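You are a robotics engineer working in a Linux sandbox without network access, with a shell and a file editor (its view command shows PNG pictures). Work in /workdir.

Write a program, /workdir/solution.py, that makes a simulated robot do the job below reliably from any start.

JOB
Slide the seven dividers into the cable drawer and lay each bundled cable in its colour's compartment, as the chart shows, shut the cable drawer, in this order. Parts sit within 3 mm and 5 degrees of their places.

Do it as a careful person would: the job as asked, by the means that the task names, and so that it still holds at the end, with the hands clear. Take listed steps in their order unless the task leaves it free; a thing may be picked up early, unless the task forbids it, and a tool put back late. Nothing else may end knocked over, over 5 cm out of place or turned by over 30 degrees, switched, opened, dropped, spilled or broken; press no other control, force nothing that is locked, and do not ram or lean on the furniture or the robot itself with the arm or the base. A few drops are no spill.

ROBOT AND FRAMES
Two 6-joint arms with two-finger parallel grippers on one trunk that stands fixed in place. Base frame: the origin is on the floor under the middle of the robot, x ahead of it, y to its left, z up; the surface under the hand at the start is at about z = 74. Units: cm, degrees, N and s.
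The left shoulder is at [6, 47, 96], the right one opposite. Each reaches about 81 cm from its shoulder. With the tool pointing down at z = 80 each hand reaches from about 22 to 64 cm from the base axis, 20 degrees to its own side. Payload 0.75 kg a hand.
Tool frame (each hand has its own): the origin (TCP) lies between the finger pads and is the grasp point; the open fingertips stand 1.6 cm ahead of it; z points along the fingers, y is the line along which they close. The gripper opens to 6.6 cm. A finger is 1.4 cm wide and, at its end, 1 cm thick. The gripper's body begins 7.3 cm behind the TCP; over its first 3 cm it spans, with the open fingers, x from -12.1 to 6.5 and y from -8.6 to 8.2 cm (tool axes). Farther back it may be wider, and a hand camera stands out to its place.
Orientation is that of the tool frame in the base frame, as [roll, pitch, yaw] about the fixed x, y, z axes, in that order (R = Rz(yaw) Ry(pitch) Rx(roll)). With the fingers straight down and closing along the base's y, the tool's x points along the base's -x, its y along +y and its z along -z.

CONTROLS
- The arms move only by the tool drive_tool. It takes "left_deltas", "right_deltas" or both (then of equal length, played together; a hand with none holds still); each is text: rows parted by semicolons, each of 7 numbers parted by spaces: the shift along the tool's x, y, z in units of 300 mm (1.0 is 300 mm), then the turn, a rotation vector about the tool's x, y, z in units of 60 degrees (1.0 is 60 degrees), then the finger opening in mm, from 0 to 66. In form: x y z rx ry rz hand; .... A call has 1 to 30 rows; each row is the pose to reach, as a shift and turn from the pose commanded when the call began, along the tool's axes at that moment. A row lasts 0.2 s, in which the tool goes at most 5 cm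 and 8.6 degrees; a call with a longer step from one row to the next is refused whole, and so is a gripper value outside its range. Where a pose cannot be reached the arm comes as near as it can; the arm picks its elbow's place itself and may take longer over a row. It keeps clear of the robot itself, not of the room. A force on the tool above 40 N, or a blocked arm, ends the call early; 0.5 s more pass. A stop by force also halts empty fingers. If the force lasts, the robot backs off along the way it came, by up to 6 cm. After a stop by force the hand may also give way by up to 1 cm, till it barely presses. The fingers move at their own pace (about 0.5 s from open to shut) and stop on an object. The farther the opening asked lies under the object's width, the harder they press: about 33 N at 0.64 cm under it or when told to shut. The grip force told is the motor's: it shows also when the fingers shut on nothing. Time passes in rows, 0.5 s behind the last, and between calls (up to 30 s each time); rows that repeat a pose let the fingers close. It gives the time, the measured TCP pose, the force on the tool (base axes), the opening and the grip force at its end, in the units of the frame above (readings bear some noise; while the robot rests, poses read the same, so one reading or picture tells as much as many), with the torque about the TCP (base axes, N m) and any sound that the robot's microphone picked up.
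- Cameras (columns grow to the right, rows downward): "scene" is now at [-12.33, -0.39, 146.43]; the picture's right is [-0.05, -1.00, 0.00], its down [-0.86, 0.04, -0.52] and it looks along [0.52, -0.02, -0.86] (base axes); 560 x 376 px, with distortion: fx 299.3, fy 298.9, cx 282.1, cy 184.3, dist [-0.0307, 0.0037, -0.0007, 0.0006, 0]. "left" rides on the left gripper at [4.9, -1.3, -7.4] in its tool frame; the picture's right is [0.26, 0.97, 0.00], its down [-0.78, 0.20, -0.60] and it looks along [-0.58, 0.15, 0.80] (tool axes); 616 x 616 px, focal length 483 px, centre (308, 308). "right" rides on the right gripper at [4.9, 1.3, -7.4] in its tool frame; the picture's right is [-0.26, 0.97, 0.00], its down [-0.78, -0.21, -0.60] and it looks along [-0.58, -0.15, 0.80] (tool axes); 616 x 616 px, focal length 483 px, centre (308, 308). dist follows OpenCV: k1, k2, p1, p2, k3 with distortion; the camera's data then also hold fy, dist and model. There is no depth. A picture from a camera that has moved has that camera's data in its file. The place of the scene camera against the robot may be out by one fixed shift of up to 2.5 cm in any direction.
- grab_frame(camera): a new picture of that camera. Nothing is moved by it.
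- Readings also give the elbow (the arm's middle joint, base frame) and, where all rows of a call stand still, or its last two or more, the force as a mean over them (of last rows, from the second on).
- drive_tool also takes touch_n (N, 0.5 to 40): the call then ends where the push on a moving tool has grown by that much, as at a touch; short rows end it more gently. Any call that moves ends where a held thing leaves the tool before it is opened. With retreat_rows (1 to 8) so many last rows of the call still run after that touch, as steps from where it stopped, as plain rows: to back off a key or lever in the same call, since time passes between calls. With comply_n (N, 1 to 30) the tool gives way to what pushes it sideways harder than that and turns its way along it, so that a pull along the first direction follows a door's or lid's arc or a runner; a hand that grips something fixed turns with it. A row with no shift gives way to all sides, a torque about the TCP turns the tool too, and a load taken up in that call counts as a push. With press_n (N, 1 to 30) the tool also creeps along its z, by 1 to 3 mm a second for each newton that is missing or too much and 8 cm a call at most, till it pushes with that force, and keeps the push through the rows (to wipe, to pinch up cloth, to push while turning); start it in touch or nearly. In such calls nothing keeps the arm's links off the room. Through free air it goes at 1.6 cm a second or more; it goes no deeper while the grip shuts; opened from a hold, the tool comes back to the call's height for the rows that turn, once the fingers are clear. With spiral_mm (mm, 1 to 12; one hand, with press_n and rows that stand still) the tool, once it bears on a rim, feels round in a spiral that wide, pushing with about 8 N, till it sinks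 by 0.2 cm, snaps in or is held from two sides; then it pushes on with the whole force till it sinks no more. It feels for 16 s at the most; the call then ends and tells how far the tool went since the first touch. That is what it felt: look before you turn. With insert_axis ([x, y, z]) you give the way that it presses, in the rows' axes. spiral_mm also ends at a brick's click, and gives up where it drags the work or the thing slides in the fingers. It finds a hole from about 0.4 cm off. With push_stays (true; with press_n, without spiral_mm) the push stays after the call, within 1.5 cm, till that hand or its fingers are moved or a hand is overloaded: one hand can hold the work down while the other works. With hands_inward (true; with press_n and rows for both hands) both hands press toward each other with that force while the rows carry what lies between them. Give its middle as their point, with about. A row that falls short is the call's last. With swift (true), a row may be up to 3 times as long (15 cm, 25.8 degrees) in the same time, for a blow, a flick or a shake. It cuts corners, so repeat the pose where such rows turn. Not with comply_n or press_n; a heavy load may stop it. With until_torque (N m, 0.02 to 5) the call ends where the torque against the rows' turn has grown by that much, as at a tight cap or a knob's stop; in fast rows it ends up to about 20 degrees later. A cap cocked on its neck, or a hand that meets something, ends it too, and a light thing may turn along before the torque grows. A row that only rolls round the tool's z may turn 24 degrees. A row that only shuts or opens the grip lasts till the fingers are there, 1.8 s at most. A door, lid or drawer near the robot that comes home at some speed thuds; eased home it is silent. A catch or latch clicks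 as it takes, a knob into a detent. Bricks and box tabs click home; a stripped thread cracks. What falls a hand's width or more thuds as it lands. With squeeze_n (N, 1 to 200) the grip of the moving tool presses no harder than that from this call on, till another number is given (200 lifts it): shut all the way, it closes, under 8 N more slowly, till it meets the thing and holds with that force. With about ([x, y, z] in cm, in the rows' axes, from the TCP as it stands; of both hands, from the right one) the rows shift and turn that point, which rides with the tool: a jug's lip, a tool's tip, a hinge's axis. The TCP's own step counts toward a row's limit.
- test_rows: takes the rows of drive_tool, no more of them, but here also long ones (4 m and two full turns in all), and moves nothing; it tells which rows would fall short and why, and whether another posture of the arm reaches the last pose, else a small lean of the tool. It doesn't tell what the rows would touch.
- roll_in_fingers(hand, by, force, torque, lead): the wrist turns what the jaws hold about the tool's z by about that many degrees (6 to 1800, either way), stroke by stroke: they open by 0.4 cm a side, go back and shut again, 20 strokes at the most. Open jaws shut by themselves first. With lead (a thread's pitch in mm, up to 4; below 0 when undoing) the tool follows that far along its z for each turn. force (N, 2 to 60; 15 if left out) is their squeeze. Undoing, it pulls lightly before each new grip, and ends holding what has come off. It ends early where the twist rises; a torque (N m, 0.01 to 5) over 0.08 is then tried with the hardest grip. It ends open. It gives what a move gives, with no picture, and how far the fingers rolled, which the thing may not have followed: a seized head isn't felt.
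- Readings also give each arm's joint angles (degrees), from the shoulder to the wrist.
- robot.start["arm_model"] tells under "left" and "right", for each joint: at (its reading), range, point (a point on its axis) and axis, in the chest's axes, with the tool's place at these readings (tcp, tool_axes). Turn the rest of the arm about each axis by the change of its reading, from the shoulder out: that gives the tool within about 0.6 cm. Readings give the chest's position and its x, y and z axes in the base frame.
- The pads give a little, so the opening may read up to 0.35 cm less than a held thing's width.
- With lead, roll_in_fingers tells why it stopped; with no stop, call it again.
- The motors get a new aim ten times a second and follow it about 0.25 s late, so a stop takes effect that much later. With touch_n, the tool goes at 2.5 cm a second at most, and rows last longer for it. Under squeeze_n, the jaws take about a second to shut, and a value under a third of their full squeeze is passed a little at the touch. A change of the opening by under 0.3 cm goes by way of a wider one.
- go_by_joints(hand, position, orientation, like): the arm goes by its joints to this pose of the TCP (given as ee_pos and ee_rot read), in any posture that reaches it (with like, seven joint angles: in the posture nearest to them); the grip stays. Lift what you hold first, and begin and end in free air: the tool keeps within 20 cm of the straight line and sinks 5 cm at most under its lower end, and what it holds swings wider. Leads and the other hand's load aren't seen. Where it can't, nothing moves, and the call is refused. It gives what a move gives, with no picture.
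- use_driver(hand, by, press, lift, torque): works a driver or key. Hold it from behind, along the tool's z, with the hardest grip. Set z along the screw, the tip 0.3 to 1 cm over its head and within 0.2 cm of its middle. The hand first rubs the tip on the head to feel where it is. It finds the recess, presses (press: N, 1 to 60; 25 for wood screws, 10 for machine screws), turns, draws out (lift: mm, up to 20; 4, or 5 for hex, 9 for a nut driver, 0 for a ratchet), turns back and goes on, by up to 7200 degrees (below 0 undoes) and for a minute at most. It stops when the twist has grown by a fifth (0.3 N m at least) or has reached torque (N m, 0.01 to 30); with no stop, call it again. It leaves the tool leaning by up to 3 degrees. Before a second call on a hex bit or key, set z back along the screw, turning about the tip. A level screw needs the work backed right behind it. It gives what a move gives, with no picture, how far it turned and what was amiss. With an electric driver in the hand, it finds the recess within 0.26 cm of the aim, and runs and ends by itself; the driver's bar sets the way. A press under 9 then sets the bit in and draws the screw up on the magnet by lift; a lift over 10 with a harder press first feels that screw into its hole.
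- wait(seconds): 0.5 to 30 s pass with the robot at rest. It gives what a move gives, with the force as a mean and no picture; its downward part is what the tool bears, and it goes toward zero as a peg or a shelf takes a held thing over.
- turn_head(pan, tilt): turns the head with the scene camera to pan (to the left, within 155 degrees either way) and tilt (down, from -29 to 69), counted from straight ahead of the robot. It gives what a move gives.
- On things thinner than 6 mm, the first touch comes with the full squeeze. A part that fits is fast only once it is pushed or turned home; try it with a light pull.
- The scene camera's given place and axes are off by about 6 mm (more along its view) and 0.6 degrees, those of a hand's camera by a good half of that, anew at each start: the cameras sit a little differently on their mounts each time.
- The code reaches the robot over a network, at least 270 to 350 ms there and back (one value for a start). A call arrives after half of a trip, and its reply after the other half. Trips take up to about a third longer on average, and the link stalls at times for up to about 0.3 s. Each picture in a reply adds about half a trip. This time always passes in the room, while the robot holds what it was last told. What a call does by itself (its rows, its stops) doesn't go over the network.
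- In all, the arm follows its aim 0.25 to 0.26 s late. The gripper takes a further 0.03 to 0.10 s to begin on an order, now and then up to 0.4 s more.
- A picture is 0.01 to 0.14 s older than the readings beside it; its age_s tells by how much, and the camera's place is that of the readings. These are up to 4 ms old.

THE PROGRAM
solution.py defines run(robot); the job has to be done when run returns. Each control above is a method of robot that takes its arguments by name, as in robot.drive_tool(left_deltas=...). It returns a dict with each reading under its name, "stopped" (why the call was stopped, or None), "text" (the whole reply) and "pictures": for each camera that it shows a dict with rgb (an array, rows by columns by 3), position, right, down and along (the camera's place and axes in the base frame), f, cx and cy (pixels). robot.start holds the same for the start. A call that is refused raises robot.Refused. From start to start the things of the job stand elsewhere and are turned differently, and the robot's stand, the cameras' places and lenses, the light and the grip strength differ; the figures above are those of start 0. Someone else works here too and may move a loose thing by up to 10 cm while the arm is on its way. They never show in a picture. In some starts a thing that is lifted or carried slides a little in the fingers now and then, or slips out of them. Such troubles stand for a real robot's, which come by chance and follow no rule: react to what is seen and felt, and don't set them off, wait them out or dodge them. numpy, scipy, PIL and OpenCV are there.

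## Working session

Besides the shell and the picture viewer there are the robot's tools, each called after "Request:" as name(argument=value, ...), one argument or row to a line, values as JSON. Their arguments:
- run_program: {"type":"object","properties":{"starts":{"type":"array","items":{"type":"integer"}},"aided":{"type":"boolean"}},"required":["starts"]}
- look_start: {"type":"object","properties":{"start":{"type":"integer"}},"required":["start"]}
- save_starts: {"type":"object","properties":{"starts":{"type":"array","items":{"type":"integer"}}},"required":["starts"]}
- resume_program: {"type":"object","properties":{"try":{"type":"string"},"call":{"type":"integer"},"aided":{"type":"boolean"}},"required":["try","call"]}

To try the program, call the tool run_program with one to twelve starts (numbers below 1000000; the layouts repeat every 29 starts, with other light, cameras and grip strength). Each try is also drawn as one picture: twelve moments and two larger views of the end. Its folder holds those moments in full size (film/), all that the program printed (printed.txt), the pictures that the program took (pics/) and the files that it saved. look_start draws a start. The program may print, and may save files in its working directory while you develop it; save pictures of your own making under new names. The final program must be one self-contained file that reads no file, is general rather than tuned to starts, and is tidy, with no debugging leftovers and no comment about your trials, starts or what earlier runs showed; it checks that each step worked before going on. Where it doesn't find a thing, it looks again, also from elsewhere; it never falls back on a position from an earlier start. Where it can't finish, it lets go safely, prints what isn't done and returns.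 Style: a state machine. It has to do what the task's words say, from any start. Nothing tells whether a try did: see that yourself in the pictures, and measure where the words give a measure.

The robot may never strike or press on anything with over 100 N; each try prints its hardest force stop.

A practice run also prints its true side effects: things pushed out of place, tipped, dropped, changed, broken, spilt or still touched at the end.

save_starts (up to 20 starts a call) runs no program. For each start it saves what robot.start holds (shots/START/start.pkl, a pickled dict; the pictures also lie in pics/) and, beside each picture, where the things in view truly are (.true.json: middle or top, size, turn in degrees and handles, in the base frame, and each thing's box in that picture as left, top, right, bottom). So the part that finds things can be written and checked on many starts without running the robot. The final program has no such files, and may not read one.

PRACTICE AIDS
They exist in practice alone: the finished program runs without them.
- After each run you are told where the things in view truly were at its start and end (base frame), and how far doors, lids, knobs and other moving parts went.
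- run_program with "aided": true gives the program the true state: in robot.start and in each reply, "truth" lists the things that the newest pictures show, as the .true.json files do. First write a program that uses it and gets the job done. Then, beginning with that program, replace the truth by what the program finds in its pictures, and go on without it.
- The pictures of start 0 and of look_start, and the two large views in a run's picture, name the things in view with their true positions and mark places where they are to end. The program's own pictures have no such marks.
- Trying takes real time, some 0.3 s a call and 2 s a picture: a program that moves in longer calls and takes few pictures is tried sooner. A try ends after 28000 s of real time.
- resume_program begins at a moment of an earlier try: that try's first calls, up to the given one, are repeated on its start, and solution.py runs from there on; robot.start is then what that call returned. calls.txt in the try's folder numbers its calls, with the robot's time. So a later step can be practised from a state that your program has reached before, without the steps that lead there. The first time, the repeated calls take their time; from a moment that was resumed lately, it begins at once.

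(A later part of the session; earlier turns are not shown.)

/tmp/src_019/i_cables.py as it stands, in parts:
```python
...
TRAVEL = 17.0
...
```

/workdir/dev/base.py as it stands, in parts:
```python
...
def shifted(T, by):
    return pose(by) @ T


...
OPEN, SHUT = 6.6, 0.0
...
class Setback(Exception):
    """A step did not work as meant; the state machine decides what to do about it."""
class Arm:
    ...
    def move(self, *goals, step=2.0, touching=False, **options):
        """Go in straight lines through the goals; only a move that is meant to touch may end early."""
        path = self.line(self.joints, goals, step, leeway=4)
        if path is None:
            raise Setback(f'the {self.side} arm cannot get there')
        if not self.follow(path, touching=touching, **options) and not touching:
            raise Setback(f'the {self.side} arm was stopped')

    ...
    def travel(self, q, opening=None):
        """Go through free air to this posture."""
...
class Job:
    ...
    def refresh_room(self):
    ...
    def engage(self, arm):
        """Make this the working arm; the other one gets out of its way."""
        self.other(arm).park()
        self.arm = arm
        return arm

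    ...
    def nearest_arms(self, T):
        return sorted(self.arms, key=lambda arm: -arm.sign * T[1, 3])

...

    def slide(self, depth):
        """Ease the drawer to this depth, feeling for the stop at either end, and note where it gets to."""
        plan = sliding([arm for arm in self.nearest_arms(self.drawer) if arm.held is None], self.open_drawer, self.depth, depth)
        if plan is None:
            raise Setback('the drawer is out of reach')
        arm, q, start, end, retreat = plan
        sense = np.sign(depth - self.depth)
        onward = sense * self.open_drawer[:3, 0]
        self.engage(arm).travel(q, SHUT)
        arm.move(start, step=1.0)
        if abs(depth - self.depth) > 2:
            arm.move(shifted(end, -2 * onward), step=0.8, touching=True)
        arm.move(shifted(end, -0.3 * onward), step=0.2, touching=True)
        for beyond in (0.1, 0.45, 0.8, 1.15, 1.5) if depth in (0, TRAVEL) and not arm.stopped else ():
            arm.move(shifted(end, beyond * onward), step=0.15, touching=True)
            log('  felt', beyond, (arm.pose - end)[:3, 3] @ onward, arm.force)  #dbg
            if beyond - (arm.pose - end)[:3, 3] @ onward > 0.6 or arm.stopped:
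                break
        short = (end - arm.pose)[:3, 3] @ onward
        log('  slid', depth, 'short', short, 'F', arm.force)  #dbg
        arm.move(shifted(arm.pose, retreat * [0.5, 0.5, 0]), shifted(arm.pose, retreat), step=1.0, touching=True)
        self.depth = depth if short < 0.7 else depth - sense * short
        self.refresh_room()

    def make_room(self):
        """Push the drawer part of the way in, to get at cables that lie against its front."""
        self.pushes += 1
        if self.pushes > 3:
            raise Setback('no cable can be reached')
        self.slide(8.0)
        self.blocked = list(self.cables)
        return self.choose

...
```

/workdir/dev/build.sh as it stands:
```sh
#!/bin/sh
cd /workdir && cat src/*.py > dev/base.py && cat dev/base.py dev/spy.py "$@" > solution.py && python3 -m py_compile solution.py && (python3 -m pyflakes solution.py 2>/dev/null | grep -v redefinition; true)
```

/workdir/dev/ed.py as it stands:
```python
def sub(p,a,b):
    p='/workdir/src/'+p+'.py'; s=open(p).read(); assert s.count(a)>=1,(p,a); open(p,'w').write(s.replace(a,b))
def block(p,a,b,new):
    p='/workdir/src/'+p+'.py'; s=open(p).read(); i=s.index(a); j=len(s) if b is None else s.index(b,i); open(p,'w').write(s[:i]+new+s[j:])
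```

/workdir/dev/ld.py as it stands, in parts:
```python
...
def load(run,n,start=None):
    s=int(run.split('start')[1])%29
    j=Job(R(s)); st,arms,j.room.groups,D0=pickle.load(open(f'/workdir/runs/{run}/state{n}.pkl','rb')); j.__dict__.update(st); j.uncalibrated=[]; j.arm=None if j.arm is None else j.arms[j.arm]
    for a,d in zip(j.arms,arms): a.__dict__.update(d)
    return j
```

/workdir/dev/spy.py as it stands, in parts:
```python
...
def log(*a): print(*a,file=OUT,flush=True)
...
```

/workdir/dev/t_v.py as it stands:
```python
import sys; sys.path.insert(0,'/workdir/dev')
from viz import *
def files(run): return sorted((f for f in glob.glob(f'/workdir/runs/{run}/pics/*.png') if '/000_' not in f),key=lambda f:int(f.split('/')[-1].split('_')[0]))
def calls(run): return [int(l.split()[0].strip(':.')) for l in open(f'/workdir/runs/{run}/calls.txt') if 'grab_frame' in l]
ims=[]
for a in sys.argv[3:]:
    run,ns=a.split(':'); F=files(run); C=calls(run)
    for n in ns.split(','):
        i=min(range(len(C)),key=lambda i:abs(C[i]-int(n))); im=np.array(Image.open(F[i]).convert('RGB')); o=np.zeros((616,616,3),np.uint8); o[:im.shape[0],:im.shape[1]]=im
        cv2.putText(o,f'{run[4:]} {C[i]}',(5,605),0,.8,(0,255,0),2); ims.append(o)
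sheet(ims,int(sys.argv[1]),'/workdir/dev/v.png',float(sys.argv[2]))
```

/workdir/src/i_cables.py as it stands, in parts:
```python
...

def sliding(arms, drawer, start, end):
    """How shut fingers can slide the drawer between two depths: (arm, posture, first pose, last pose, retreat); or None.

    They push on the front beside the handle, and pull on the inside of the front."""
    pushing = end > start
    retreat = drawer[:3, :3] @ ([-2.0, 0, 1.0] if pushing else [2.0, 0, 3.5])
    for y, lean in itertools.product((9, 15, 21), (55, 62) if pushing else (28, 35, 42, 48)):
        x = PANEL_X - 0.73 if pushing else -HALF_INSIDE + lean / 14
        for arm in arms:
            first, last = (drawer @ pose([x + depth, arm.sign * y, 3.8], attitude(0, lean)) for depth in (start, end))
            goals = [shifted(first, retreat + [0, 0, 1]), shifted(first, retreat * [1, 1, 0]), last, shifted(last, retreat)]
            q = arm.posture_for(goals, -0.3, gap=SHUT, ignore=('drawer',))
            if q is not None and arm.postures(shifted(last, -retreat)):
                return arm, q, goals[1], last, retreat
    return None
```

```bash
cd /workdir && for r in 028_start9 028_start24; do sed -n '/^choose/,$p' runs/$r/log.txt | cut -c1-220; done
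```

```text
choose 29 66.1
SLIDE 0.0 8 2 right [ 57.53  33.04 115.07  84.33 -45.49 -36.82] [-5.  -6.1  4.4]
  at -1.7487549570046863 [-9.6 -7.6  5.2] 6.2
  at -0.21583984280897442 [-10.6  -7.6   5.7] 7.7
  after 7.7
    route 1.8 1 28 [1.53 0.84]
SLIDE 8 0 1 right [ 37.74  47.08  75.85 -50.25  31.94  79.34] [-0.4 -0.8  3.3]
  at -2.2130801146477883 [12.1  7.8 -5. ] 3.4
  touched [-1.72 -0.99  0.97] [13.6  5.9 -2.9] 0.0 None
  after 0.0
SLIDE 0 8 2 right [ 57.51  33.17 115.02  84.7  -45.23 -37.07] [-4.3 -5.2  5.9]
  at -1.7210068939463385 [-10.3  -6.3   5.4] 6.2
  at -0.4349540106434989 [-8.9 -6.4  3.8] 7.5
  after 7.5
    route 0.7 1 21 [1.49 0.84]
SLIDE 8 0 0 right [ 37.76  47.07  75.96 -49.92  31.87  78.6 ] [-1.5 -0.4  4.5]
  at -1.9879230421223737 [10.3  7.2 -5.6] 3.2
  felt 0.0 [ 0.64 -0.61  0.7 ] [11.7  6.  -3.9] 2.1
  felt 0.5 [ 0.27 -0.66  0.72] [4.8 1.1 7.4] 1.7
  felt 1.0 [-0.08 -0.67  0.53] [6.8 2.  6.4] 1.2
  felt 1.5 [-0.72 -0.69  0.55] [10.9  5.4 -5.6] 0.6
  felt 2.0 [-1.18 -0.75  0.66] [10.2  5.7 -2.2] 0.2
  felt 2.5 [-1.51 -0.77  0.69] [ 6.7 -0.6  5.8] 0.0
  after 0.0
SLIDE 0 17 0 right [ 57.65  32.96 115.1   84.88 -45.25 -37.31] [-4.4 -6.   4.2]
  at -2.0404357197054472 [-11.9  -7.1   6.2] 14.9
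  felt 0.0 [-0.51  0.69 -0.37] [-11.2  -6.5   4.3] 16.4
  felt 0.5 [-0.15  0.7  -0.49] [-12.9  -7.8   4.6] 16.8
  felt 1.0 [ 0.1   0.81 -0.58] [-24.7 -12.8   9.4] 17.0
  felt 1.5 [ 0.08  1.22 -0.86] [-27.1 -12.8   8.9] 17.0
   !! 85 drive_tool 9] stops so far: 1, the hardest at 40 N stopped in row 14 (right hand): the force on the tool passed its limit at 40 N (the readings are from after the stop); the commanded pose is now the measured on
  felt 2.0 [ 0.    1.91 -1.05] [ 3.3  3.  -1.6] 17.0
  after 17.0
    route 1.8 0 27 [ 0.32 11.43]
  depth 16.3 0.76659678546471
seen 16.3
choose 29 67.0
SLIDE 0.0 8 2 left [-49.13  34.12 112.8  -80.56 -41.14  40.34] [-3.4  4.1  4.5]
  at -2.15368484078735 [-11.7   6.4   4.8] 5.8
  at -0.8224451484398999 [-11.4   7.3   5.3] 7.1
  after 7.2
    route 1.8 1 21 [0.82 0.84]
SLIDE 8 0 1 left [-32.48  51.65  65.57  38.67  30.87 -62.19] [ 0.4 -1.4  4.4]
  at -2.05084299699663 [12.5 -9.4 -4.5] 3.3
  touched [-1.82  0.53  1.07] [14.5 -6.6 -2.8] 0.0 None
  after 0.0
SLIDE 0 8 2 left [-49.11  34.05 112.85 -80.53 -40.97  40.91] [-5.3  6.5  5. ]
  at -1.9103955259830834 [-12.7   6.9   5.2] 6.0
  at -0.6450960445812333 [-12.4   7.1   4.3] 7.3
  after 7.3
    route 1.8 1 20 [1.21 0.84]
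SLIDE 8 0 0 left [-32.29  51.75  65.74  38.61  31.18 -62.34] [ 1.1 -1.2  3.7]
  at -1.8639078267884392 [13.7 -9.1 -4.2] 2.9
  felt 0.0 [0.45 0.45 0.39] [12.2 -8.1 -4.5] 1.6
  felt 0.5 [0.04 0.53 0.47] [11.8 -7.  -3. ] 1.3
  felt 1.0 [-0.44  0.56  0.52] [11.4 -6.9 -3.8] 0.8
  felt 1.5 [-0.93  0.57  0.54] [ 9.5 -4.5 -3.5] 0.3
  felt 2.0 [-1.29  0.61  0.61] [10.  -6.1 -3.2] 0.1
  felt 2.5 [-1.57  0.74  0.79] [14.8 -8.3 -2.9] 0.0
  after 0.0
SLIDE 0 17 1 left [-49.17  34.1  112.77 -80.67 -41.17  40.49] [-5.   6.   4.7]
  at -1.7969367394579434 [-14.8   7.8   5.5] 15.1
   !! 78 drive_tool 9] stopped in row 18 (left hand): the force on the tool changed by as much as was asked; the commanded pose now lies on the row's line, as far along as the tool got
  touched [ 0.01 -0.99 -0.48] [ 9.2 -5.8 -2.6] 17.0 stopped in row 18 (left hand): the force on the tool changed by as much as was asked; the commanded pose now lies on the row's line, as far along as the tool got
  after 17.0
  depth 16.400000000000002 0.7565338923829491
seen 16.400000000000002
```

```bash
cd /workdir && python3 - <<'E'
import sys; sys.path.insert(0,'dev')
from ed import *
block('j_job',"    def slide(self, depth):","    def make_room(",'''    def slide(self, depth):
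        """Ease the drawer to this depth, feeling for the stop at either end, and note where it gets to."""
        plan = sliding([arm for arm in self.nearest_arms(self.drawer) if arm.held is None], self.open_drawer, self.depth, depth)
        if plan is None:
            raise Setback('the drawer is out of reach')
        arm, q, start, end, retreat = plan
        sense = np.sign(depth - self.depth)
        onward = sense * self.open_drawer[:3, 0]
        self.engage(arm).travel(q, SHUT)
        arm.move(start, step=1.0)
        if abs(depth - self.depth) > 2:
            arm.move(shifted(end, -2 * onward), step=0.8, touching=True)
        arm.move(end, step=0.2, touching=True)
        drag = max(-arm.force @ onward, 10)
        for beyond in np.arange(0.4, OVERTRAVEL.get(depth, 0), 0.4):
            if arm.stopped or -arm.force @ onward > drag + 8:
                break
            arm.move(shifted(end, beyond * onward), step=0.15, touching=True)
            log('  felt', beyond, (arm.pose - end)[:3, 3] @ onward, arm.force)  #dbg
        short = (end - arm.pose)[:3, 3] @ onward
        log('  slid', depth, 'short', short, 'F', arm.force)  #dbg
        arm.move(shifted(arm.pose, retreat * [0.5, 0.5, 0]), shifted(arm.pose, retreat), step=1.0, touching=True)
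        self.depth = depth if short < 0.5 else depth - sense * short
        self.refresh_room()

''')
sub('i_cables',"def sliding(arms,","""OVERTRAVEL = {0.0: 3.3, TRAVEL: 1.7}


def sliding(arms,""")
E
grep -n "sliding the drawer" -A6 src/i_cables.py; dev/build.sh
```

```text
92:# ------------------------------------------------------------------ sliding the drawer
93-
94-OVERTRAVEL = {0.0: 3.3, TRAVEL: 1.7}
95-
96-
97-def sliding(arms, drawer, start, end):
98-    """How shut fingers can slide the drawer between two depths: (arm, posture, first pose, last pose, retreat); or None.
```

Request:
run_program(
  starts=[13,1,24,9],
  aided=true,
)

```text
start 13: the program ran to its end; ended at 1020 s after 436 calls; force stops 0; side effects: none; picture: runs/029_start13/film.png
truly, at the start (base frame, cm): divider middle [42.4, -36.9, 76.6], turned -85.0 degrees; divider middle [42.7, -40.0, 76.6], turned -85.0 degrees; divider middle [43.0, -43.1, 76.6], turned -85.0 degrees; divider middle [43.3, -46.1, 76.6], turned -85.0 degrees; divider middle [43.6, -49.2, 76.6], turned -85.0 degrees; divider middle [43.8, -52.3, 76.6], turned -85.0 degrees; divider middle [44.1, -55.4, 76.6], turned -85.0 degrees; bundled cable middle [41.5, -6.9, 75.1], turned -60.0 degrees; bundled cable middle [42.5, -28.8, 75.1], turned -21.0 degrees; bundled cable middle [41.8, 35.6, 75.1], turned -169.0 degrees; bundled cable middle [34.8, -19.0, 75.1], turned -8.0 degrees; bundled cable middle [30.1, 7.2, 75.1], turned 82.0 degrees; bundled cable middle [51.2, 26.1, 75.1], turned -22.0 degrees; bundled cable middle [36.9, 5.4, 75.1], turned -80.0 degrees; bundled cable middle [47.5, 10.4, 75.1], turned 101.0 degrees; cable drawer middle [58.4, -11.5, 77.1], slid to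 17.0 (shut 0.0, open 17.0)
truly, at the end (base frame, cm): divider middle [77.2, 0.5, 77.8], turned -90.0 degrees; divider middle [77.2, -5.5, 77.8], turned -90.0 degrees; divider middle [77.1, -11.5, 77.8], turned -90.0 degrees; divider middle [77.2, -17.5, 77.8], turned -90.0 degrees; divider middle [77.2, -23.5, 77.8], turned -90.0 degrees; divider middle [77.2, -29.5, 77.8], turned -90.0 degrees; bundled cable middle [76.4, -32.2, 76.9], turned 178.0 degrees; cable drawer middle [75.4, -11.5, 77.1], slid to -0.0 (shut 0.0, open 17.0); slotted block middle [43.4, -46.2, 74.9], turned -87.0 degrees; gadget plug middle [49.5, 59.6, 74.4], turned -90.0 degrees
truly, parts that move: cable drawer slides from 0 (shut) to 170 (open) mm: 170 at the start, -0 to 170 on the way, -0 at the end
Done.

start 1: the program ran to its end; ended at 1072 s after 448 calls; force stops 0; side effects: none; picture: runs/029_start1/film.png
truly, at the start (base frame, cm): divider middle [40.6, -40.8, 76.6], turned -114.0 degrees; divider middle [39.4, -43.6, 76.6], turned -114.0 degrees; divider middle [38.1, -46.4, 76.6], turned -114.0 degrees; divider middle [36.9, -49.3, 76.6], turned -114.0 degrees; divider middle [35.6, -52.1, 76.6], turned -114.0 degrees; divider middle [34.4, -54.9, 76.6], turned -114.0 degrees; divider middle [33.1, -57.8, 76.6], turned -114.0 degrees; bundled cable middle [31.6, -6.9, 75.1], turned -160.0 degrees; bundled cable middle [34.1, -33.4, 75.1], turned 179.0 degrees; bundled cable middle [39.0, 34.7, 75.1], turned -146.0 degrees; bundled cable middle [28.8, -16.8, 75.1], turned -90.0 degrees; bundled cable middle [43.7, -5.5, 75.1], turned -101.0 degrees; bundled cable middle [34.8, 21.2, 75.1], turned -93.0 degrees; bundled cable middle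 [37.7, -15.0, 75.1], turned -173.0 degrees; bundled cable middle [27.4, 7.4, 75.1], turned 71.0 degrees; cable drawer middle [53.4, -16.5, 77.1], slid to 17.0 (shut 0.0, open 17.0)
truly, at the end (base frame, cm): bundled cable middle [72.0, -25.0, 76.9], turned 180.0 degrees; cable drawer middle [70.4, -16.5, 77.1], slid to -0.0 (shut 0.0, open 17.0); slotted block middle [36.8, -49.5, 74.9], turned -115.0 degrees; gadget plug middle [44.5, 54.7, 74.4], turned -90.0 degrees
truly, parts that move: cable drawer slides from 0 (shut) to 170 (open) mm: 170 at the start, -0 to 170 on the way, -0 at the end
Done.

start 24: the program ran to its end; ended at 1176 s after 492 calls; force stops 0; side effects: none; picture: runs/029_start24/film.png
truly, at the start (base frame, cm): divider middle [40.5, -14.4, 76.6], turned -74.0 degrees; divider middle [41.4, -17.4, 76.6], turned -74.0 degrees; divider middle [42.2, -20.4, 76.6], turned -74.0 degrees; divider middle [43.1, -23.3, 76.6], turned -74.0 degrees; divider middle [44.0, -26.3, 76.6], turned -74.0 degrees; divider middle [44.9, -29.3, 76.6], turned -74.0 degrees; divider middle [45.7, -32.2, 76.6], turned -74.0 degrees; bundled cable middle [39.4, 10.4, 75.1], turned -170.0 degrees; bundled cable middle [38.5, -5.7, 75.1], turned -173.0 degrees; bundled cable middle [43.6, 34.3, 75.1], turned 25.0 degrees; bundled cable middle [39.7, 0.6, 75.1], turned 176.0 degrees; bundled cable middle [37.5, 21.5, 75.1], turned 19.0 degrees; bundled cable middle [55.2, 41.5, 75.1], turned -139.0 degrees; bundled cable middle [49.5, -5.0, 75.1], turned -87.0 degrees; bundled cable middle [47.8, 19.4, 75.1], turned -88.0 degrees; cable drawer middle [58.4, 8.5, 77.1], slid to 17.0 (shut 0.0, open 17.0)
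truly, at the end (base frame, cm): 
truly, parts that move: cable drawer slides from 0 (shut) to 170 (open) mm: 170 at the start, 0 to 170 on the way, 0 at the end
Done.

start 9: the program ran to its end; ended at 1155 s after 489 calls; force stops 0; side effects: none; picture: runs/029_start9/film.png
truly, at the start (base frame, cm): divider middle [38.9, -31.1, 76.6], turned -98.0 degrees; divider middle [38.5, -34.2, 76.6], turned -98.0 degrees; divider middle [38.1, -37.3, 76.6], turned -98.0 degrees; divider middle [37.7, -40.3, 76.6], turned -98.0 degrees; divider middle [37.3, -43.4, 76.6], turned -98.0 degrees; divider middle [36.9, -46.5, 76.6], turned -98.0 degrees; divider middle [36.5, -49.6, 76.6], turned -98.0 degrees; bundled cable middle [30.0, -1.3, 75.1], turned 162.0 degrees; bundled cable middle [33.4, -24.2, 75.1], turned -172.0 degrees; bundled cable middle [52.1, 30.2, 75.1], turned 50.0 degrees; bundled cable middle [35.9, -14.2, 75.1], turned 105.0 degrees; bundled cable middle [28.8, 12.5, 75.1], turned -69.0 degrees; bundled cable middle [40.5, 14.3, 75.1], turned 165.0 degrees; bundled cable middle [39.9, -2.0, 75.1], turned -71.0 degrees; bundled cable middle [31.9, 43.9, 75.1], turned -37.0 degrees; cable drawer middle [53.4, -6.5, 77.1], slid to 17.0 (shut 0.0, open 17.0)
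truly, at the end (base frame, cm): bundled cable middle [71.9, -27.0, 76.9], turned -178.0 degrees; cable drawer middle [70.4, -6.5, 77.1], slid to -0.0 (shut 0.0, open 17.0); slotted block middle [37.8, -39.7, 74.9], turned -98.0 degrees; gadget plug middle [44.5, 64.7, 74.4], turned -90.0 degrees
truly, parts that move: cable drawer slides from 0 (shut) to 170 (open) mm: 170 at the start, -0 to 170 on the way, -0 at the end
carry_divider: the right arm finds no free way
Done.
```

View /workdir/runs/029_start13/film.png

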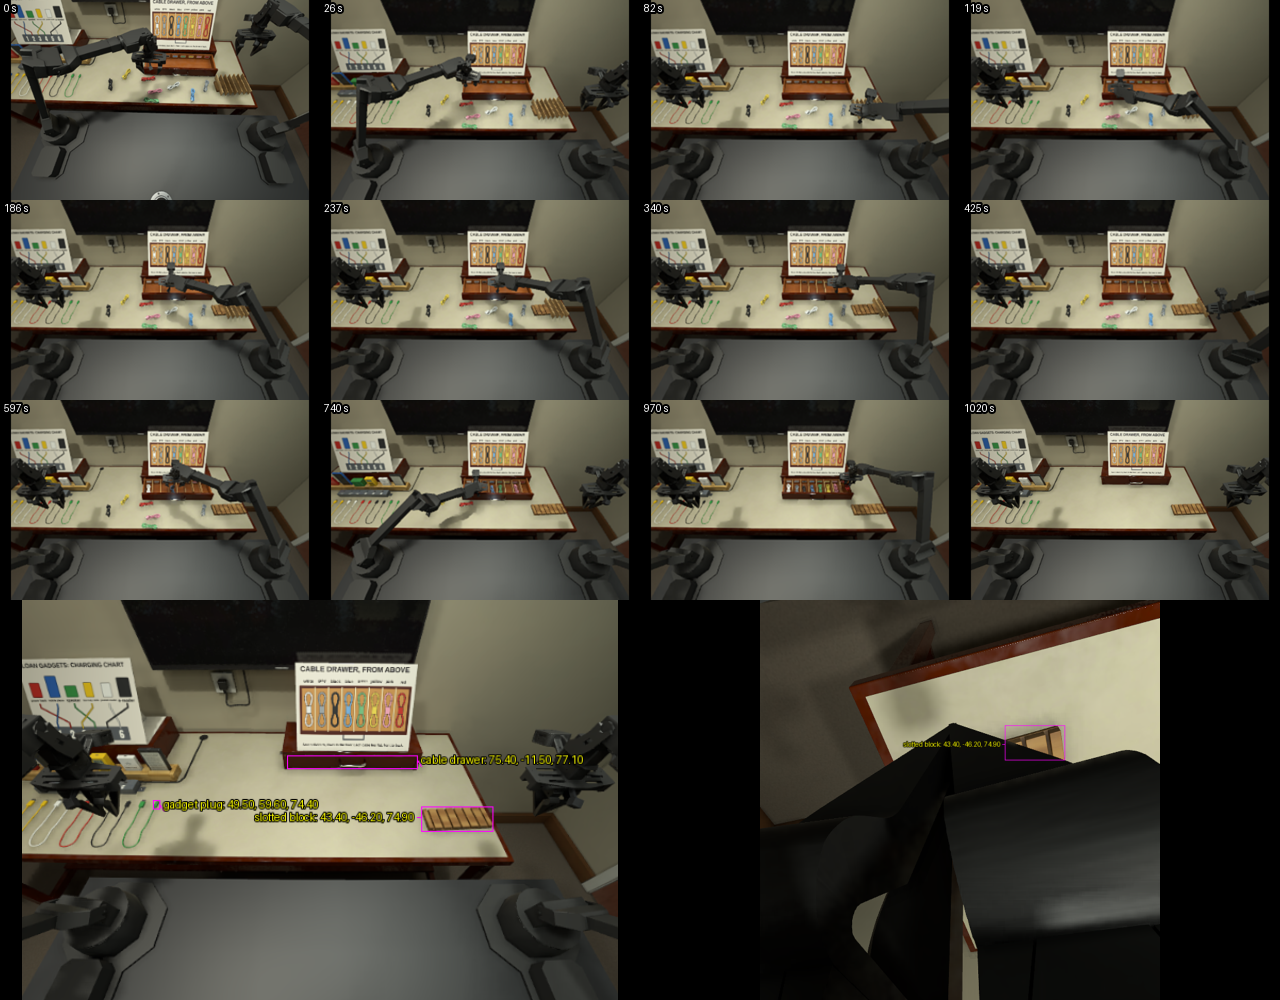

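```bash
cd /workdir && for r in 13 1 24 9; do echo "== $r"; grep -E "SETBACK|DIVIDER|CABLE|!!|slid|travel off|route 0.7" runs/029_start$r/log.txt | sed -E 's/ +/ /g; s/\[ /[/g; s/ \]/]/g' | cut -c1-120; done
```

```text
== 13
 route 0.7 2 29 [1.28 1.72]
 DIVIDER 1 right [-0.15 0.03] true [0. 0. 0. 0. 0.]
 route 0.7 2 23 [2.87 1.72]
 DIVIDER 2 right [-0.13 0.03] true [0. 0. 0. 0. 0.]
 DIVIDER 3 right [-0.06 0.02] true [-0.1 0. 0. 0. 0.]
 DIVIDER 4 right [-0.02 0.05] true [0. 0. 0. 0. 0.]
 DIVIDER 5 right [-0.1 0.03] true [0. 0. 0. 0. 0.]
 DIVIDER 6 right [-0.3 0.14] true [0. 0. 0. 0. 0.]
 DIVIDER 0 left [-0.07 0.02] true [0. 0. 0. 0. 0.]
 CABLE white left [0.1 0. 1.] 0.78 true [-0.5 -0.1 -0.05 2. 2.3]
 CABLE blue right [-1.4 -0. 6.] 0.48 true [-1.7 0. -0.05 4. 2.3]
 CABLE green right [-0.1 0.1 -2.] 0.8 true [-0.1 0.2 -0.05 -2. 2.3]
 CABLE pink right [0.2 0.1 -1.] 0.73 true [0. 0.1 -0.05 0. 2.3]
 CABLE grey left [-1.3 -0.4 2.] 0.67 true [-1.2 -0.3 -0.05 -1. 2.3]
 CABLE black right [-1.7 0.2 4.] 0.42 true [-1.8 0.3 -0.05 2. 2.4]
 CABLE yellow right [0. 0.1 -3.] 0.82 true [-0.3 0.2 -0.05 -3. 2.3]
 CABLE red right [-0.4 0.3 -1.] 0.57 true [-0.77 0.3 -0.05 -2. 2.3]
 slid 17.0 short -0.089555642064143 F [-26.6 -11.1 11.7]
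== 1
 route 0.7 2 35 [1.7 1.72]
 DIVIDER 0 right [0.01 0.02] true [0. 0. 0. 0. 0.]
 route 0.7 2 30 [2.76 1.72]
 DIVIDER 1 right [-0.13 0.02] true [-0.1 0. 0. 0. 0.]
 route 0.7 2 27 [2.78 1.72]
 DIVIDER 2 right [-0.15 -0.1] true [-0.1 0. 0. 0. 0.]
 DIVIDER 3 right [-0.18 -0.14] true [0. 0. 0. 0. 0.]
 DIVIDER 4 right [-0.09 0.04] true [0. 0. 0. 0. 0.]
 DIVIDER 5 right [-0.02 0.04] true [-0.1 0. 0. 0. 0.]
 route 0.7 2 48 [4.87 2.6]
 route 0.7 3 45 [4.87 2.6]
 route 0.7 3 45 [4.87 2.6]
 DIVIDER 6 right [-0.37 0.09] true [0. 0. 0. 0. 0.]
 CABLE grey right [-0.1 -0.5 13.] 0.78 true [-0.6 -0.5 -0.05 11. 2.3]
 CABLE blue right [-0.1 -0.4 6.] 0.59 true [-0.5 -0.3 -0.05 6. 2.3]
 route 0.7 1 18 [1.86 0.6]
 CABLE pink right [-0.2 0.2 2.] 0.65 true [-0.5 0.2 -0.05 2. 2.3]
 route 0.7 1 18 [3.45 0.83]
 CABLE red right [-0.4 0.1 -2.] 0.62 true [-0.7 0. -0.05 0. 2.3]
 CABLE white left [-1.2 -0.1 2.] 0.75 true [-1.4 -0. -0.05 3. 2.3]
 CABLE black right [0.1 -0. 1.] 0.53 true [-0.2 0.1 -0.05 1. 2.4]
 CABLE yellow right [-0.1 0.5 1.] 0.7 true [-0.2 0.5 -0.05 0. 2.3]
 slid 8.0 short 0.43258677728514766 F [-11.2 -4.5 4.6]
 slid 0.0 short -1.9147707402052971 F [14.2 1.5 3.]
 CABLE green right [-0.4 0.1 -2.] 0.68 true [-0.7 0. -0.05 -2. 2.3]
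 slid 17.0 short -0.012381301542621305 F [-28.7 -6.8 12.9]
== 24
 DIVIDER 5 right [-0.05 0.08] true [0. 0. 0. 0. 0.]
 route 0.7 1 21 [2.75 1.72]
 DIVIDER 6 right [-0.29 0.04] true [0. 0. 0. 0. 0.]
 DIVIDER 0 left [-0.13 0.03] true [0. 0. 0. 0. 0.]
 DIVIDER 1 left [0.1 0.02] true None
 DIVIDER 2 left [0.04 -0.04] true None
 DIVIDER 3 left [0.15 0.24] true None
 DIVIDER 4 left [0. 0.02] true None
 CABLE white left [-0.2 -0.1 2.] 0.8 true None
 CABLE grey left [-0.2 0.6 -6.] 0.79 true None
 CABLE black left [0. -0.2 2.] 0.63 true None
 route 0.7 1 11 [2.29 0.72]
 CABLE blue left [-0.3 0.2 2.] 0.49 true None
 CABLE green left [-1.8 0.1 -2.] 0.64 true None
 CABLE yellow right [-0.5 -0.5 8.] 0.67 true None
 slid 8.0 short 0.7549139247475637 F [-9.6 4.7 4.3]
 slid 0.0 short -1.3331340981432727 F [20.2 -10.2 1.6]
 CABLE pink right [-1.6 -0.2 2.] 0.53 true None
 CABLE red right [0.1 0.2 2.] 0.57 true None
 slid 17.0 short -0.0605389983593735 F [-34.6 15.4 10.5]
== 9
SETBACK carry_divider the right arm finds no free way 39
 DIVIDER 2 right [-0.04 0.03] true [0. 0. 0. 0. 0.]
 route 0.7 2 27 [2.93 1.72]
 DIVIDER 3 right [0.03 0.04] true [0. 0. 0. 0. 0.]
 DIVIDER 4 right [0.1 0.04] true [0. 0. 0. 0. 0.]
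 DIVIDER 5 right [-0.01 0.03] true [0. 0. 0. 0. 0.]
 DIVIDER 6 right [-0.09 0.18] true [0. 0. 0. 0. 0.]
 !! 185 drive_tool 0]
 travel off [-20.1 -2.14 129.83 24.01 1.19 -50.36] [-28.9 24.77 137.38 66.19 -79.08 -108.35]
 DIVIDER 0 left [-0.06 -0.01] true [-0.1 0. 0. 0. 0.]
 DIVIDER 1 left [0.04 -0.05] true [0. 0. 0. 0. 0.]
 CABLE white left [0. 0.2 2.] 0.81 true [-0.2 0.2 -0.05 4. 2.3]
 CABLE black left [-0.8 0.1 2.] 0.62 true [-0.7 -0. -0.05 0. 2.4]
 CABLE blue right [-1.4 -0.3 -2.] 0.6 true None
 CABLE green right [0. -0.1 2.] 0.68 true None
 CABLE grey left [0. 0. 2.] 0.83 true None
 CABLE yellow right [0.1 0.1 1.] 0.7 true None
 CABLE red right [0. 0.5 2.] 0.67 true None
 slid 8.0 short 0.6873412323853477 F [-10.6 -6.9 5.]
 slid 0.0 short -1.6174968829753569 F [7. -0.9 9.7]
 CABLE pink right [-0.1 0.2 2.] 0.64 true [-0.3 0.1 -0.05 2. 2.3]
 slid 17.0 short -0.08946054909570225 F [-23.9 -12.4 10.8]
```

```bash
cd /workdir && ls start0/pics shots/0 shots/0/pics 2>/dev/null; python3 - <<'E'
import json,glob
for f in glob.glob('/workdir/shots/0/pics/*scene*.true.json'):
    t=json.load(open(f)); 
    print(type(t), t.keys() if isinstance(t,dict) else len(t))
    L=t if isinstance(t,list) else t['things']
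    seen=set()
    for x in L:
        if x['name'] not in seen: print(json.dumps(x)[:600]); seen.add(x['name'])
    if isinstance(t,dict):
        for k in t:
            if k!='things': print(k,json.dumps(t[k])[:1500])
E
python3 -c "
from PIL import Image
im=Image.open('/workdir/start0/pics/000_scene.png'); print(im.size); im.resize((im.width*3,im.height*3),Image.LANCZOS).save('/workdir/dev/v.png')"
```

```text
shots/0:
pics
start.pkl

shots/0/pics:
000_left.json
000_left.png
000_left.true.json
000_right.json
000_right.png
000_right.true.json
000_scene.json
000_scene.png
000_scene.true.json

start0/pics:
000_left.json
000_left.png
000_right.json
000_right.png
000_scene.json
000_scene.png
<class 'dict'> dict_keys(['time_s', 'things'])
{"name": "divider", "centre": [35.3, -31.3, 76.6], "size": [0.4, 14.9, 4.0], "yaw": -68.0, "tilt": 0, "foot_top_z": [74.6, 78.6], "box": [356, 147, 390, 194]}
{"name": "bundled cable", "centre": [43.8, -2.3, 75.1], "size": [10.1, 3.0, 2.3], "yaw": 103.0, "tilt": 0, "foot_top_z": [74.0, 76.3], "box": [255, 148, 287, 160]}
{"name": "cable drawer", "centre": [53.4, -6.5, 77.1], "handles": [[42.7, -6.5, 79.4]], "moves": "slides", "axis": [-1.0, 0.0, 0.0], "now": 17.0, "shut_open": [0.0, 17.0], "box": [198, 93, 370, 149]}
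time_s 0.0
(560, 376)
```

View /workdir/dev/v.png

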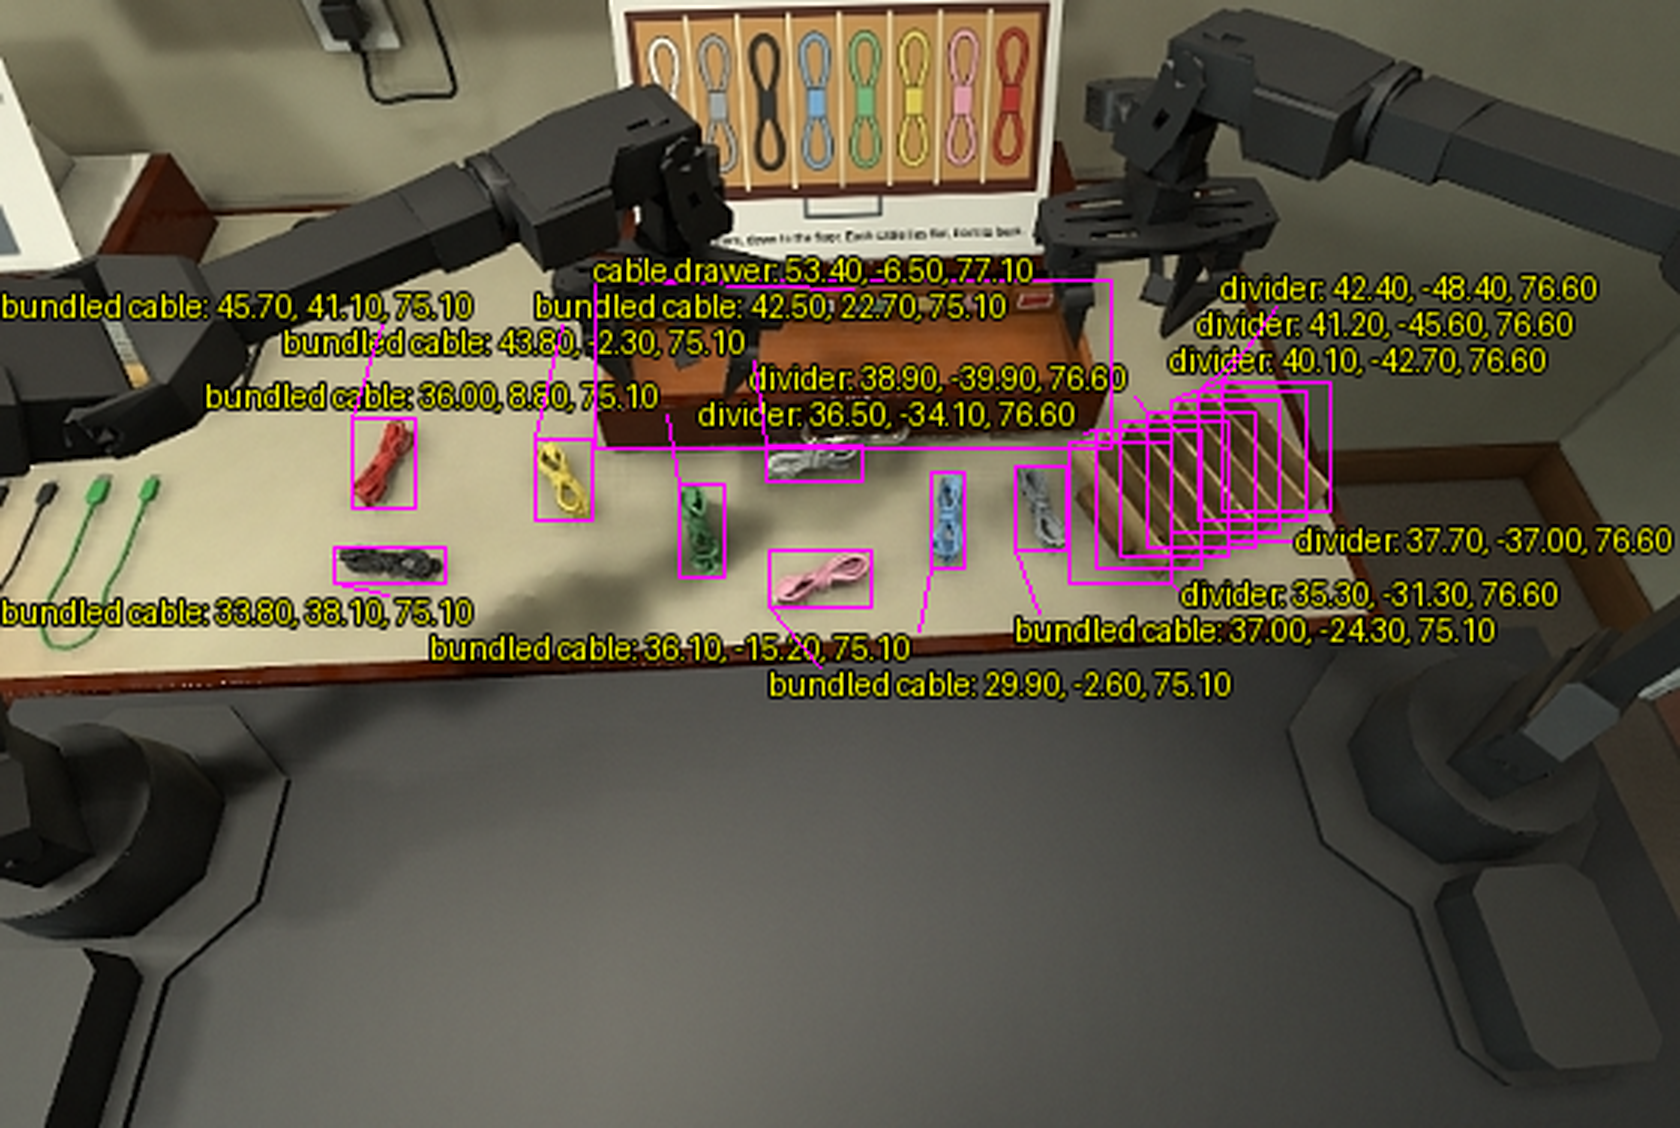

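```bash
cd /workdir && cat > dev/cabs.py <<'E'
import re,sys,glob
for run in sys.argv[1:]:
  for f in sorted(glob.glob(f'/workdir/runs/{run}*/log.txt')):
    print(f.split('/')[-2]); cur={}
    for l in open(f):
        l=re.sub(r' +',' ',l).replace('[ ','[').replace(' ]',']').strip()
        for k in ('plan','gap','drop','lowered','hand'):
            if l.startswith(k+' '): cur[k]=l[len(k)+1:]
        if l.startswith('sight ') and l[6].isalpha(): cur['n']=l.split()[2]
        if l.startswith('CABLE'):
            p=re.findall(r'\[.*?\]',cur['plan']); print(' ',cur['n'],l[6:].replace('true ',''),'| z',p[1],'gap',cur['gap'],'drop',cur['drop'],'low',cur['lowered'])
E
python3 dev/cabs.py 029
```

```text
029_start1
  235 grey right [-0.1 -0.5 13.] 0.78 [-0.6 -0.5 -0.05 11. 2.3] | z [0.53 0. -0.85] gap 1.94 drop [0.02 0.09 1.73] low [0.11 -0.1 0.36 -0.3 -0.1 -0.27] 1.87
  252 blue right [-0.1 -0.4 6.] 0.59 [-0.5 -0.3 -0.05 6. 2.3] | z [0.34 0. -0.94] gap 1.9 drop [0. 0. 0.8] low [-0.07 0.03 0.07 0.12 0.07 0.03] 1.88
  268 pink right [-0.2 0.2 2.] 0.65 [-0.5 0.2 -0.05 2. 2.3] | z [0.34 0. -0.94] gap 1.91 drop [0. 0. 0.8] low [-0.18 0.11 -0.13 0.31 0.45 -0.06] 1.91
  284 red right [-0.4 0.1 -2.] 0.62 [-0.7 0. -0.05 0. 2.3] | z [0.34 0. -0.94] gap 2.02 drop [0. 0. 1.] low [-0.17 0.14 0.03 0.2 0.04 -0.13] 1.98
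  314 white left [-1.2 -0.1 2.] 0.75 [-1.4 -0. -0.05 3. 2.3] | z [0.34 0. -0.94] gap 1.91 drop [-1.4 0. 0.8] low [0.15 -0.18 0.47 -0.67 -0.13 0.03] 1.91
  344 black right [0.1 -0. 1.] 0.53 [-0.2 0.1 -0.05 1. 2.4] | z [0.34 0. -0.94] gap 1.94 drop [0. 0. 1.] low [-0.02 0.08 0.01 0.27 0.21 -0.19] 1.9
  375 yellow right [-0.1 0.5 1.] 0.7 [-0.2 0.5 -0.05 0. 2.3] | z [0.34 0. -0.94] gap 1.95 drop [0. 0. 1.] low [0.15 0.16 0.32 0.56 -0.36 -0.29] 1.94
  424 green right [-0.4 0.1 -2.] 0.68 [-0.7 0. -0.05 -2. 2.3] | z [0.34 0. -0.94] gap 2.1 drop [0. 0. 1.] low [-0.05 0.14 0.05 0.16 0.06 0.06] 2.09
029_start13
  237 white left [0.1 0. 1.] 0.78 [-0.5 -0.1 -0.05 2. 2.3] | z [0.44 0. -0.9] gap 2.03 drop [0.29 -0.24 1.] low [0.01 -0.09 0.15 -0.07 0.16 0.25] 2.03
  254 blue right [-1.4 -0. 6.] 0.48 [-1.7 0. -0.05 4. 2.3] | z [0.34 0. -0.94] gap 1.9 drop [-1.4 0. 1.] low [0.37 -0.27 0.19 -0.15 -0.06 -0.52] 1.9
  271 green right [-0.1 0.1 -2.] 0.8 [-0.1 0.2 -0.05 -2. 2.3] | z [0.34 0. -0.94] gap 1.96 drop [0. 0. 0.8] low [0.01 0.27 0. 0.34 0.14 0.18] 1.96
  287 pink right [0.2 0.1 -1.] 0.73 [0. 0.1 -0.05 0. 2.3] | z [0.34 0. -0.94] gap 1.87 drop [0. 0. 1.] low [0.07 0.11 0.22 0.38 -0.24 -0.16] 1.87
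  317 grey left [-1.3 -0.4 2.] 0.67 [-1.2 -0.3 -0.05 -1. 2.3] | z [0.69 0. -0.72] gap 1.97 drop [-0.77 -0.22 1.83] low [0.01 -0.28 0.31 -0.29 -0.03 0.] 1.97
  347 black right [-1.7 0.2 4.] 0.42 [-1.8 0.3 -0.05 2. 2.4] | z [0.62 0. -0.79] gap 1.91 drop [-1.4 0. 2.4] low [0.1 0.35 0.2 0.5 0.04 0.64] 1.91
  381 yellow right [0. 0.1 -3.] 0.82 [-0.3 0.2 -0.05 -3. 2.3] | z [0.34 0. -0.94] gap 1.96 drop [0. 0. 0.8] low [-0.02 0.28 0.2 0.49 0.04 -0.09] 1.99
  412 red right [-0.4 0.3 -1.] 0.57 [-0.77 0.3 -0.05 -2. 2.3] | z [0.34 0. -0.94] gap 1.99 drop [0. 0. 0.8] low [0.1 0.24 0.12 0.63 -0.29 -0.21] 1.98
029_start24
  284 white left [-0.2 -0.1 2.] 0.8 None | z [0.34 0. -0.94] gap 2.07 drop [0. 0. 0.8] low [-0.06 -0.19 -0.01 -0.43 0.18 -0.03] 2.01
  302 grey left [-0.2 0.6 -6.] 0.79 None | z [0.53 0. -0.85] gap 2.09 drop [0.17 0.01 1.18] low [-0.04 -0.28 0.16 -0.97 0.07 0.21] 2.08
  318 black left [0. -0.2 2.] 0.63 None | z [0.34 0. -0.94] gap 1.93 drop [0. 0. 1.] low [0.05 -0.05 0.13 -0.3 0.31 0.42] 1.93
  334 blue left [-0.3 0.2 2.] 0.49 None | z [0.34 0. -0.94] gap 1.96 drop [0. 0. 0.8] low [0.09 -0.06 0.06 -0.25 0.09 0.21] 1.95
  350 green left [-1.8 0.1 -2.] 0.64 None | z [0.44 0. -0.9] gap 1.95 drop [-1.4 0. 1.2] low [0.01 -0.15 -0.08 0.03 0.16 0.08] 1.95
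  384 yellow right [-0.5 -0.5 8.] 0.67 None | z [0.77 0. -0.64] gap 2.37 drop [-1.34 0.07 2.54] low [0.28 -0.53 -0.46 -0.44 0.06 -0.43] 2.11
  449 pink right [-1.6 -0.2 2.] 0.53 None | z [0.44 0. -0.9] gap 1.9 drop [-1.44 -0.03 0.85] low [-0. 0.11 -0.01 0.07 0.12 -0.12] 1.9
  465 red right [0.1 0.2 2.] 0.57 None | z [0.34 0. -0.94] gap 1.9 drop [0. 0. 0.6] low [-0.03 0.09 0.34 0.18 0.01 -0.2] 1.9
029_start9
  274 white left [0. 0.2 2.] 0.81 [-0.2 0.2 -0.05 4. 2.3] | z [0.34 0. -0.94] gap 1.93 drop [0. 0. 0.8] low [-0. -0.06 -0.09 0.17 0.08 0.26] 1.93
  290 black left [-0.8 0.1 2.] 0.62 [-0.7 -0. -0.05 0. 2.4] | z [0.44 0. -0.9] gap 1.92 drop [-0.8 0. 1.2] low [0.14 -0.13 0.53 -0.09 -0.04 0.08] 1.92
  307 blue right [-1.4 -0.3 -2.] 0.6 None | z [0.34 0. -0.94] gap 1.95 drop [-1.4 0. 1.] low [0.04 -0.04 0.19 -0.48 0.04 0.19] 1.95
  323 green right [0. -0.1 2.] 0.68 None | z [0.34 0. -0.94] gap 1.92 drop [0. 0. 1.] low [-0.09 0.06 -0.02 -0.11 0.02 0.25] 1.91
  353 grey left [0. 0. 2.] 0.83 None | z [0.34 0. -0.94] gap 1.94 drop [0. 0. 1.] low [0. -0.16 0.36 -0.05 -0.15 0.13] 1.94
  383 yellow right [0.1 0.1 1.] 0.7 None | z [0.34 0. -0.94] gap 1.93 drop [0. 0. 0.8] low [-0.03 0.21 0.05 0.28 0.21 0.11] 1.93
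  414 red right [0. 0.5 2.] 0.67 None | z [0.34 0. -0.94] gap 1.88 drop [0. 0. 1.] low [0.04 0.52 0.15 0.41 -0.01 0.29] 1.88
  463 pink right [-0.1 0.2 2.] 0.64 [-0.3 0.1 -0.05 2. 2.3] | z [0.34 0. -0.94] gap 1.92 drop [0. 0. 1.] low [-0.05 0.09 0.07 0.29 0.14 -0.27] 1.92
```

```bash
cd /workdir && grep -n -E "^(lay_cable|check_cable)" runs/029_start1/log.txt | head -6; grep -E "^(lay_cable|check_cable)" runs/029_start24/log.txt | tr '\n' ';'; python3 dev/t_v.py 4 0.65 029_start1:241,249,258,266 029_start24:308,316,390,398
```

```text
265:lay_cable 239 562.3
271:check_cable 248 583.5
280:lay_cable 256 604.2
287:check_cable 264 622.1
296:lay_cable 272 642.7
304:check_cable 280 664.1
lay_cable 288 649.5;check_cable 296 671.7;lay_cable 306 692.5;check_cable 314 709.4;lay_cable 322 726.4;check_cable 330 745.5;lay_cable 338 762.6;check_cable 346 783.9;lay_cable 354 801.9;check_cable 362 820.5;lay_cable 371 851.2;lay_cable 388 898.3;check_cable 396 914.4;lay_cable 411 967.4;lay_cable 425 1003.7;lay_cable 453 1076.3;check_cable 461 1091.4;lay_cable 469 1106.2;check_cable 477 1125.8;
```

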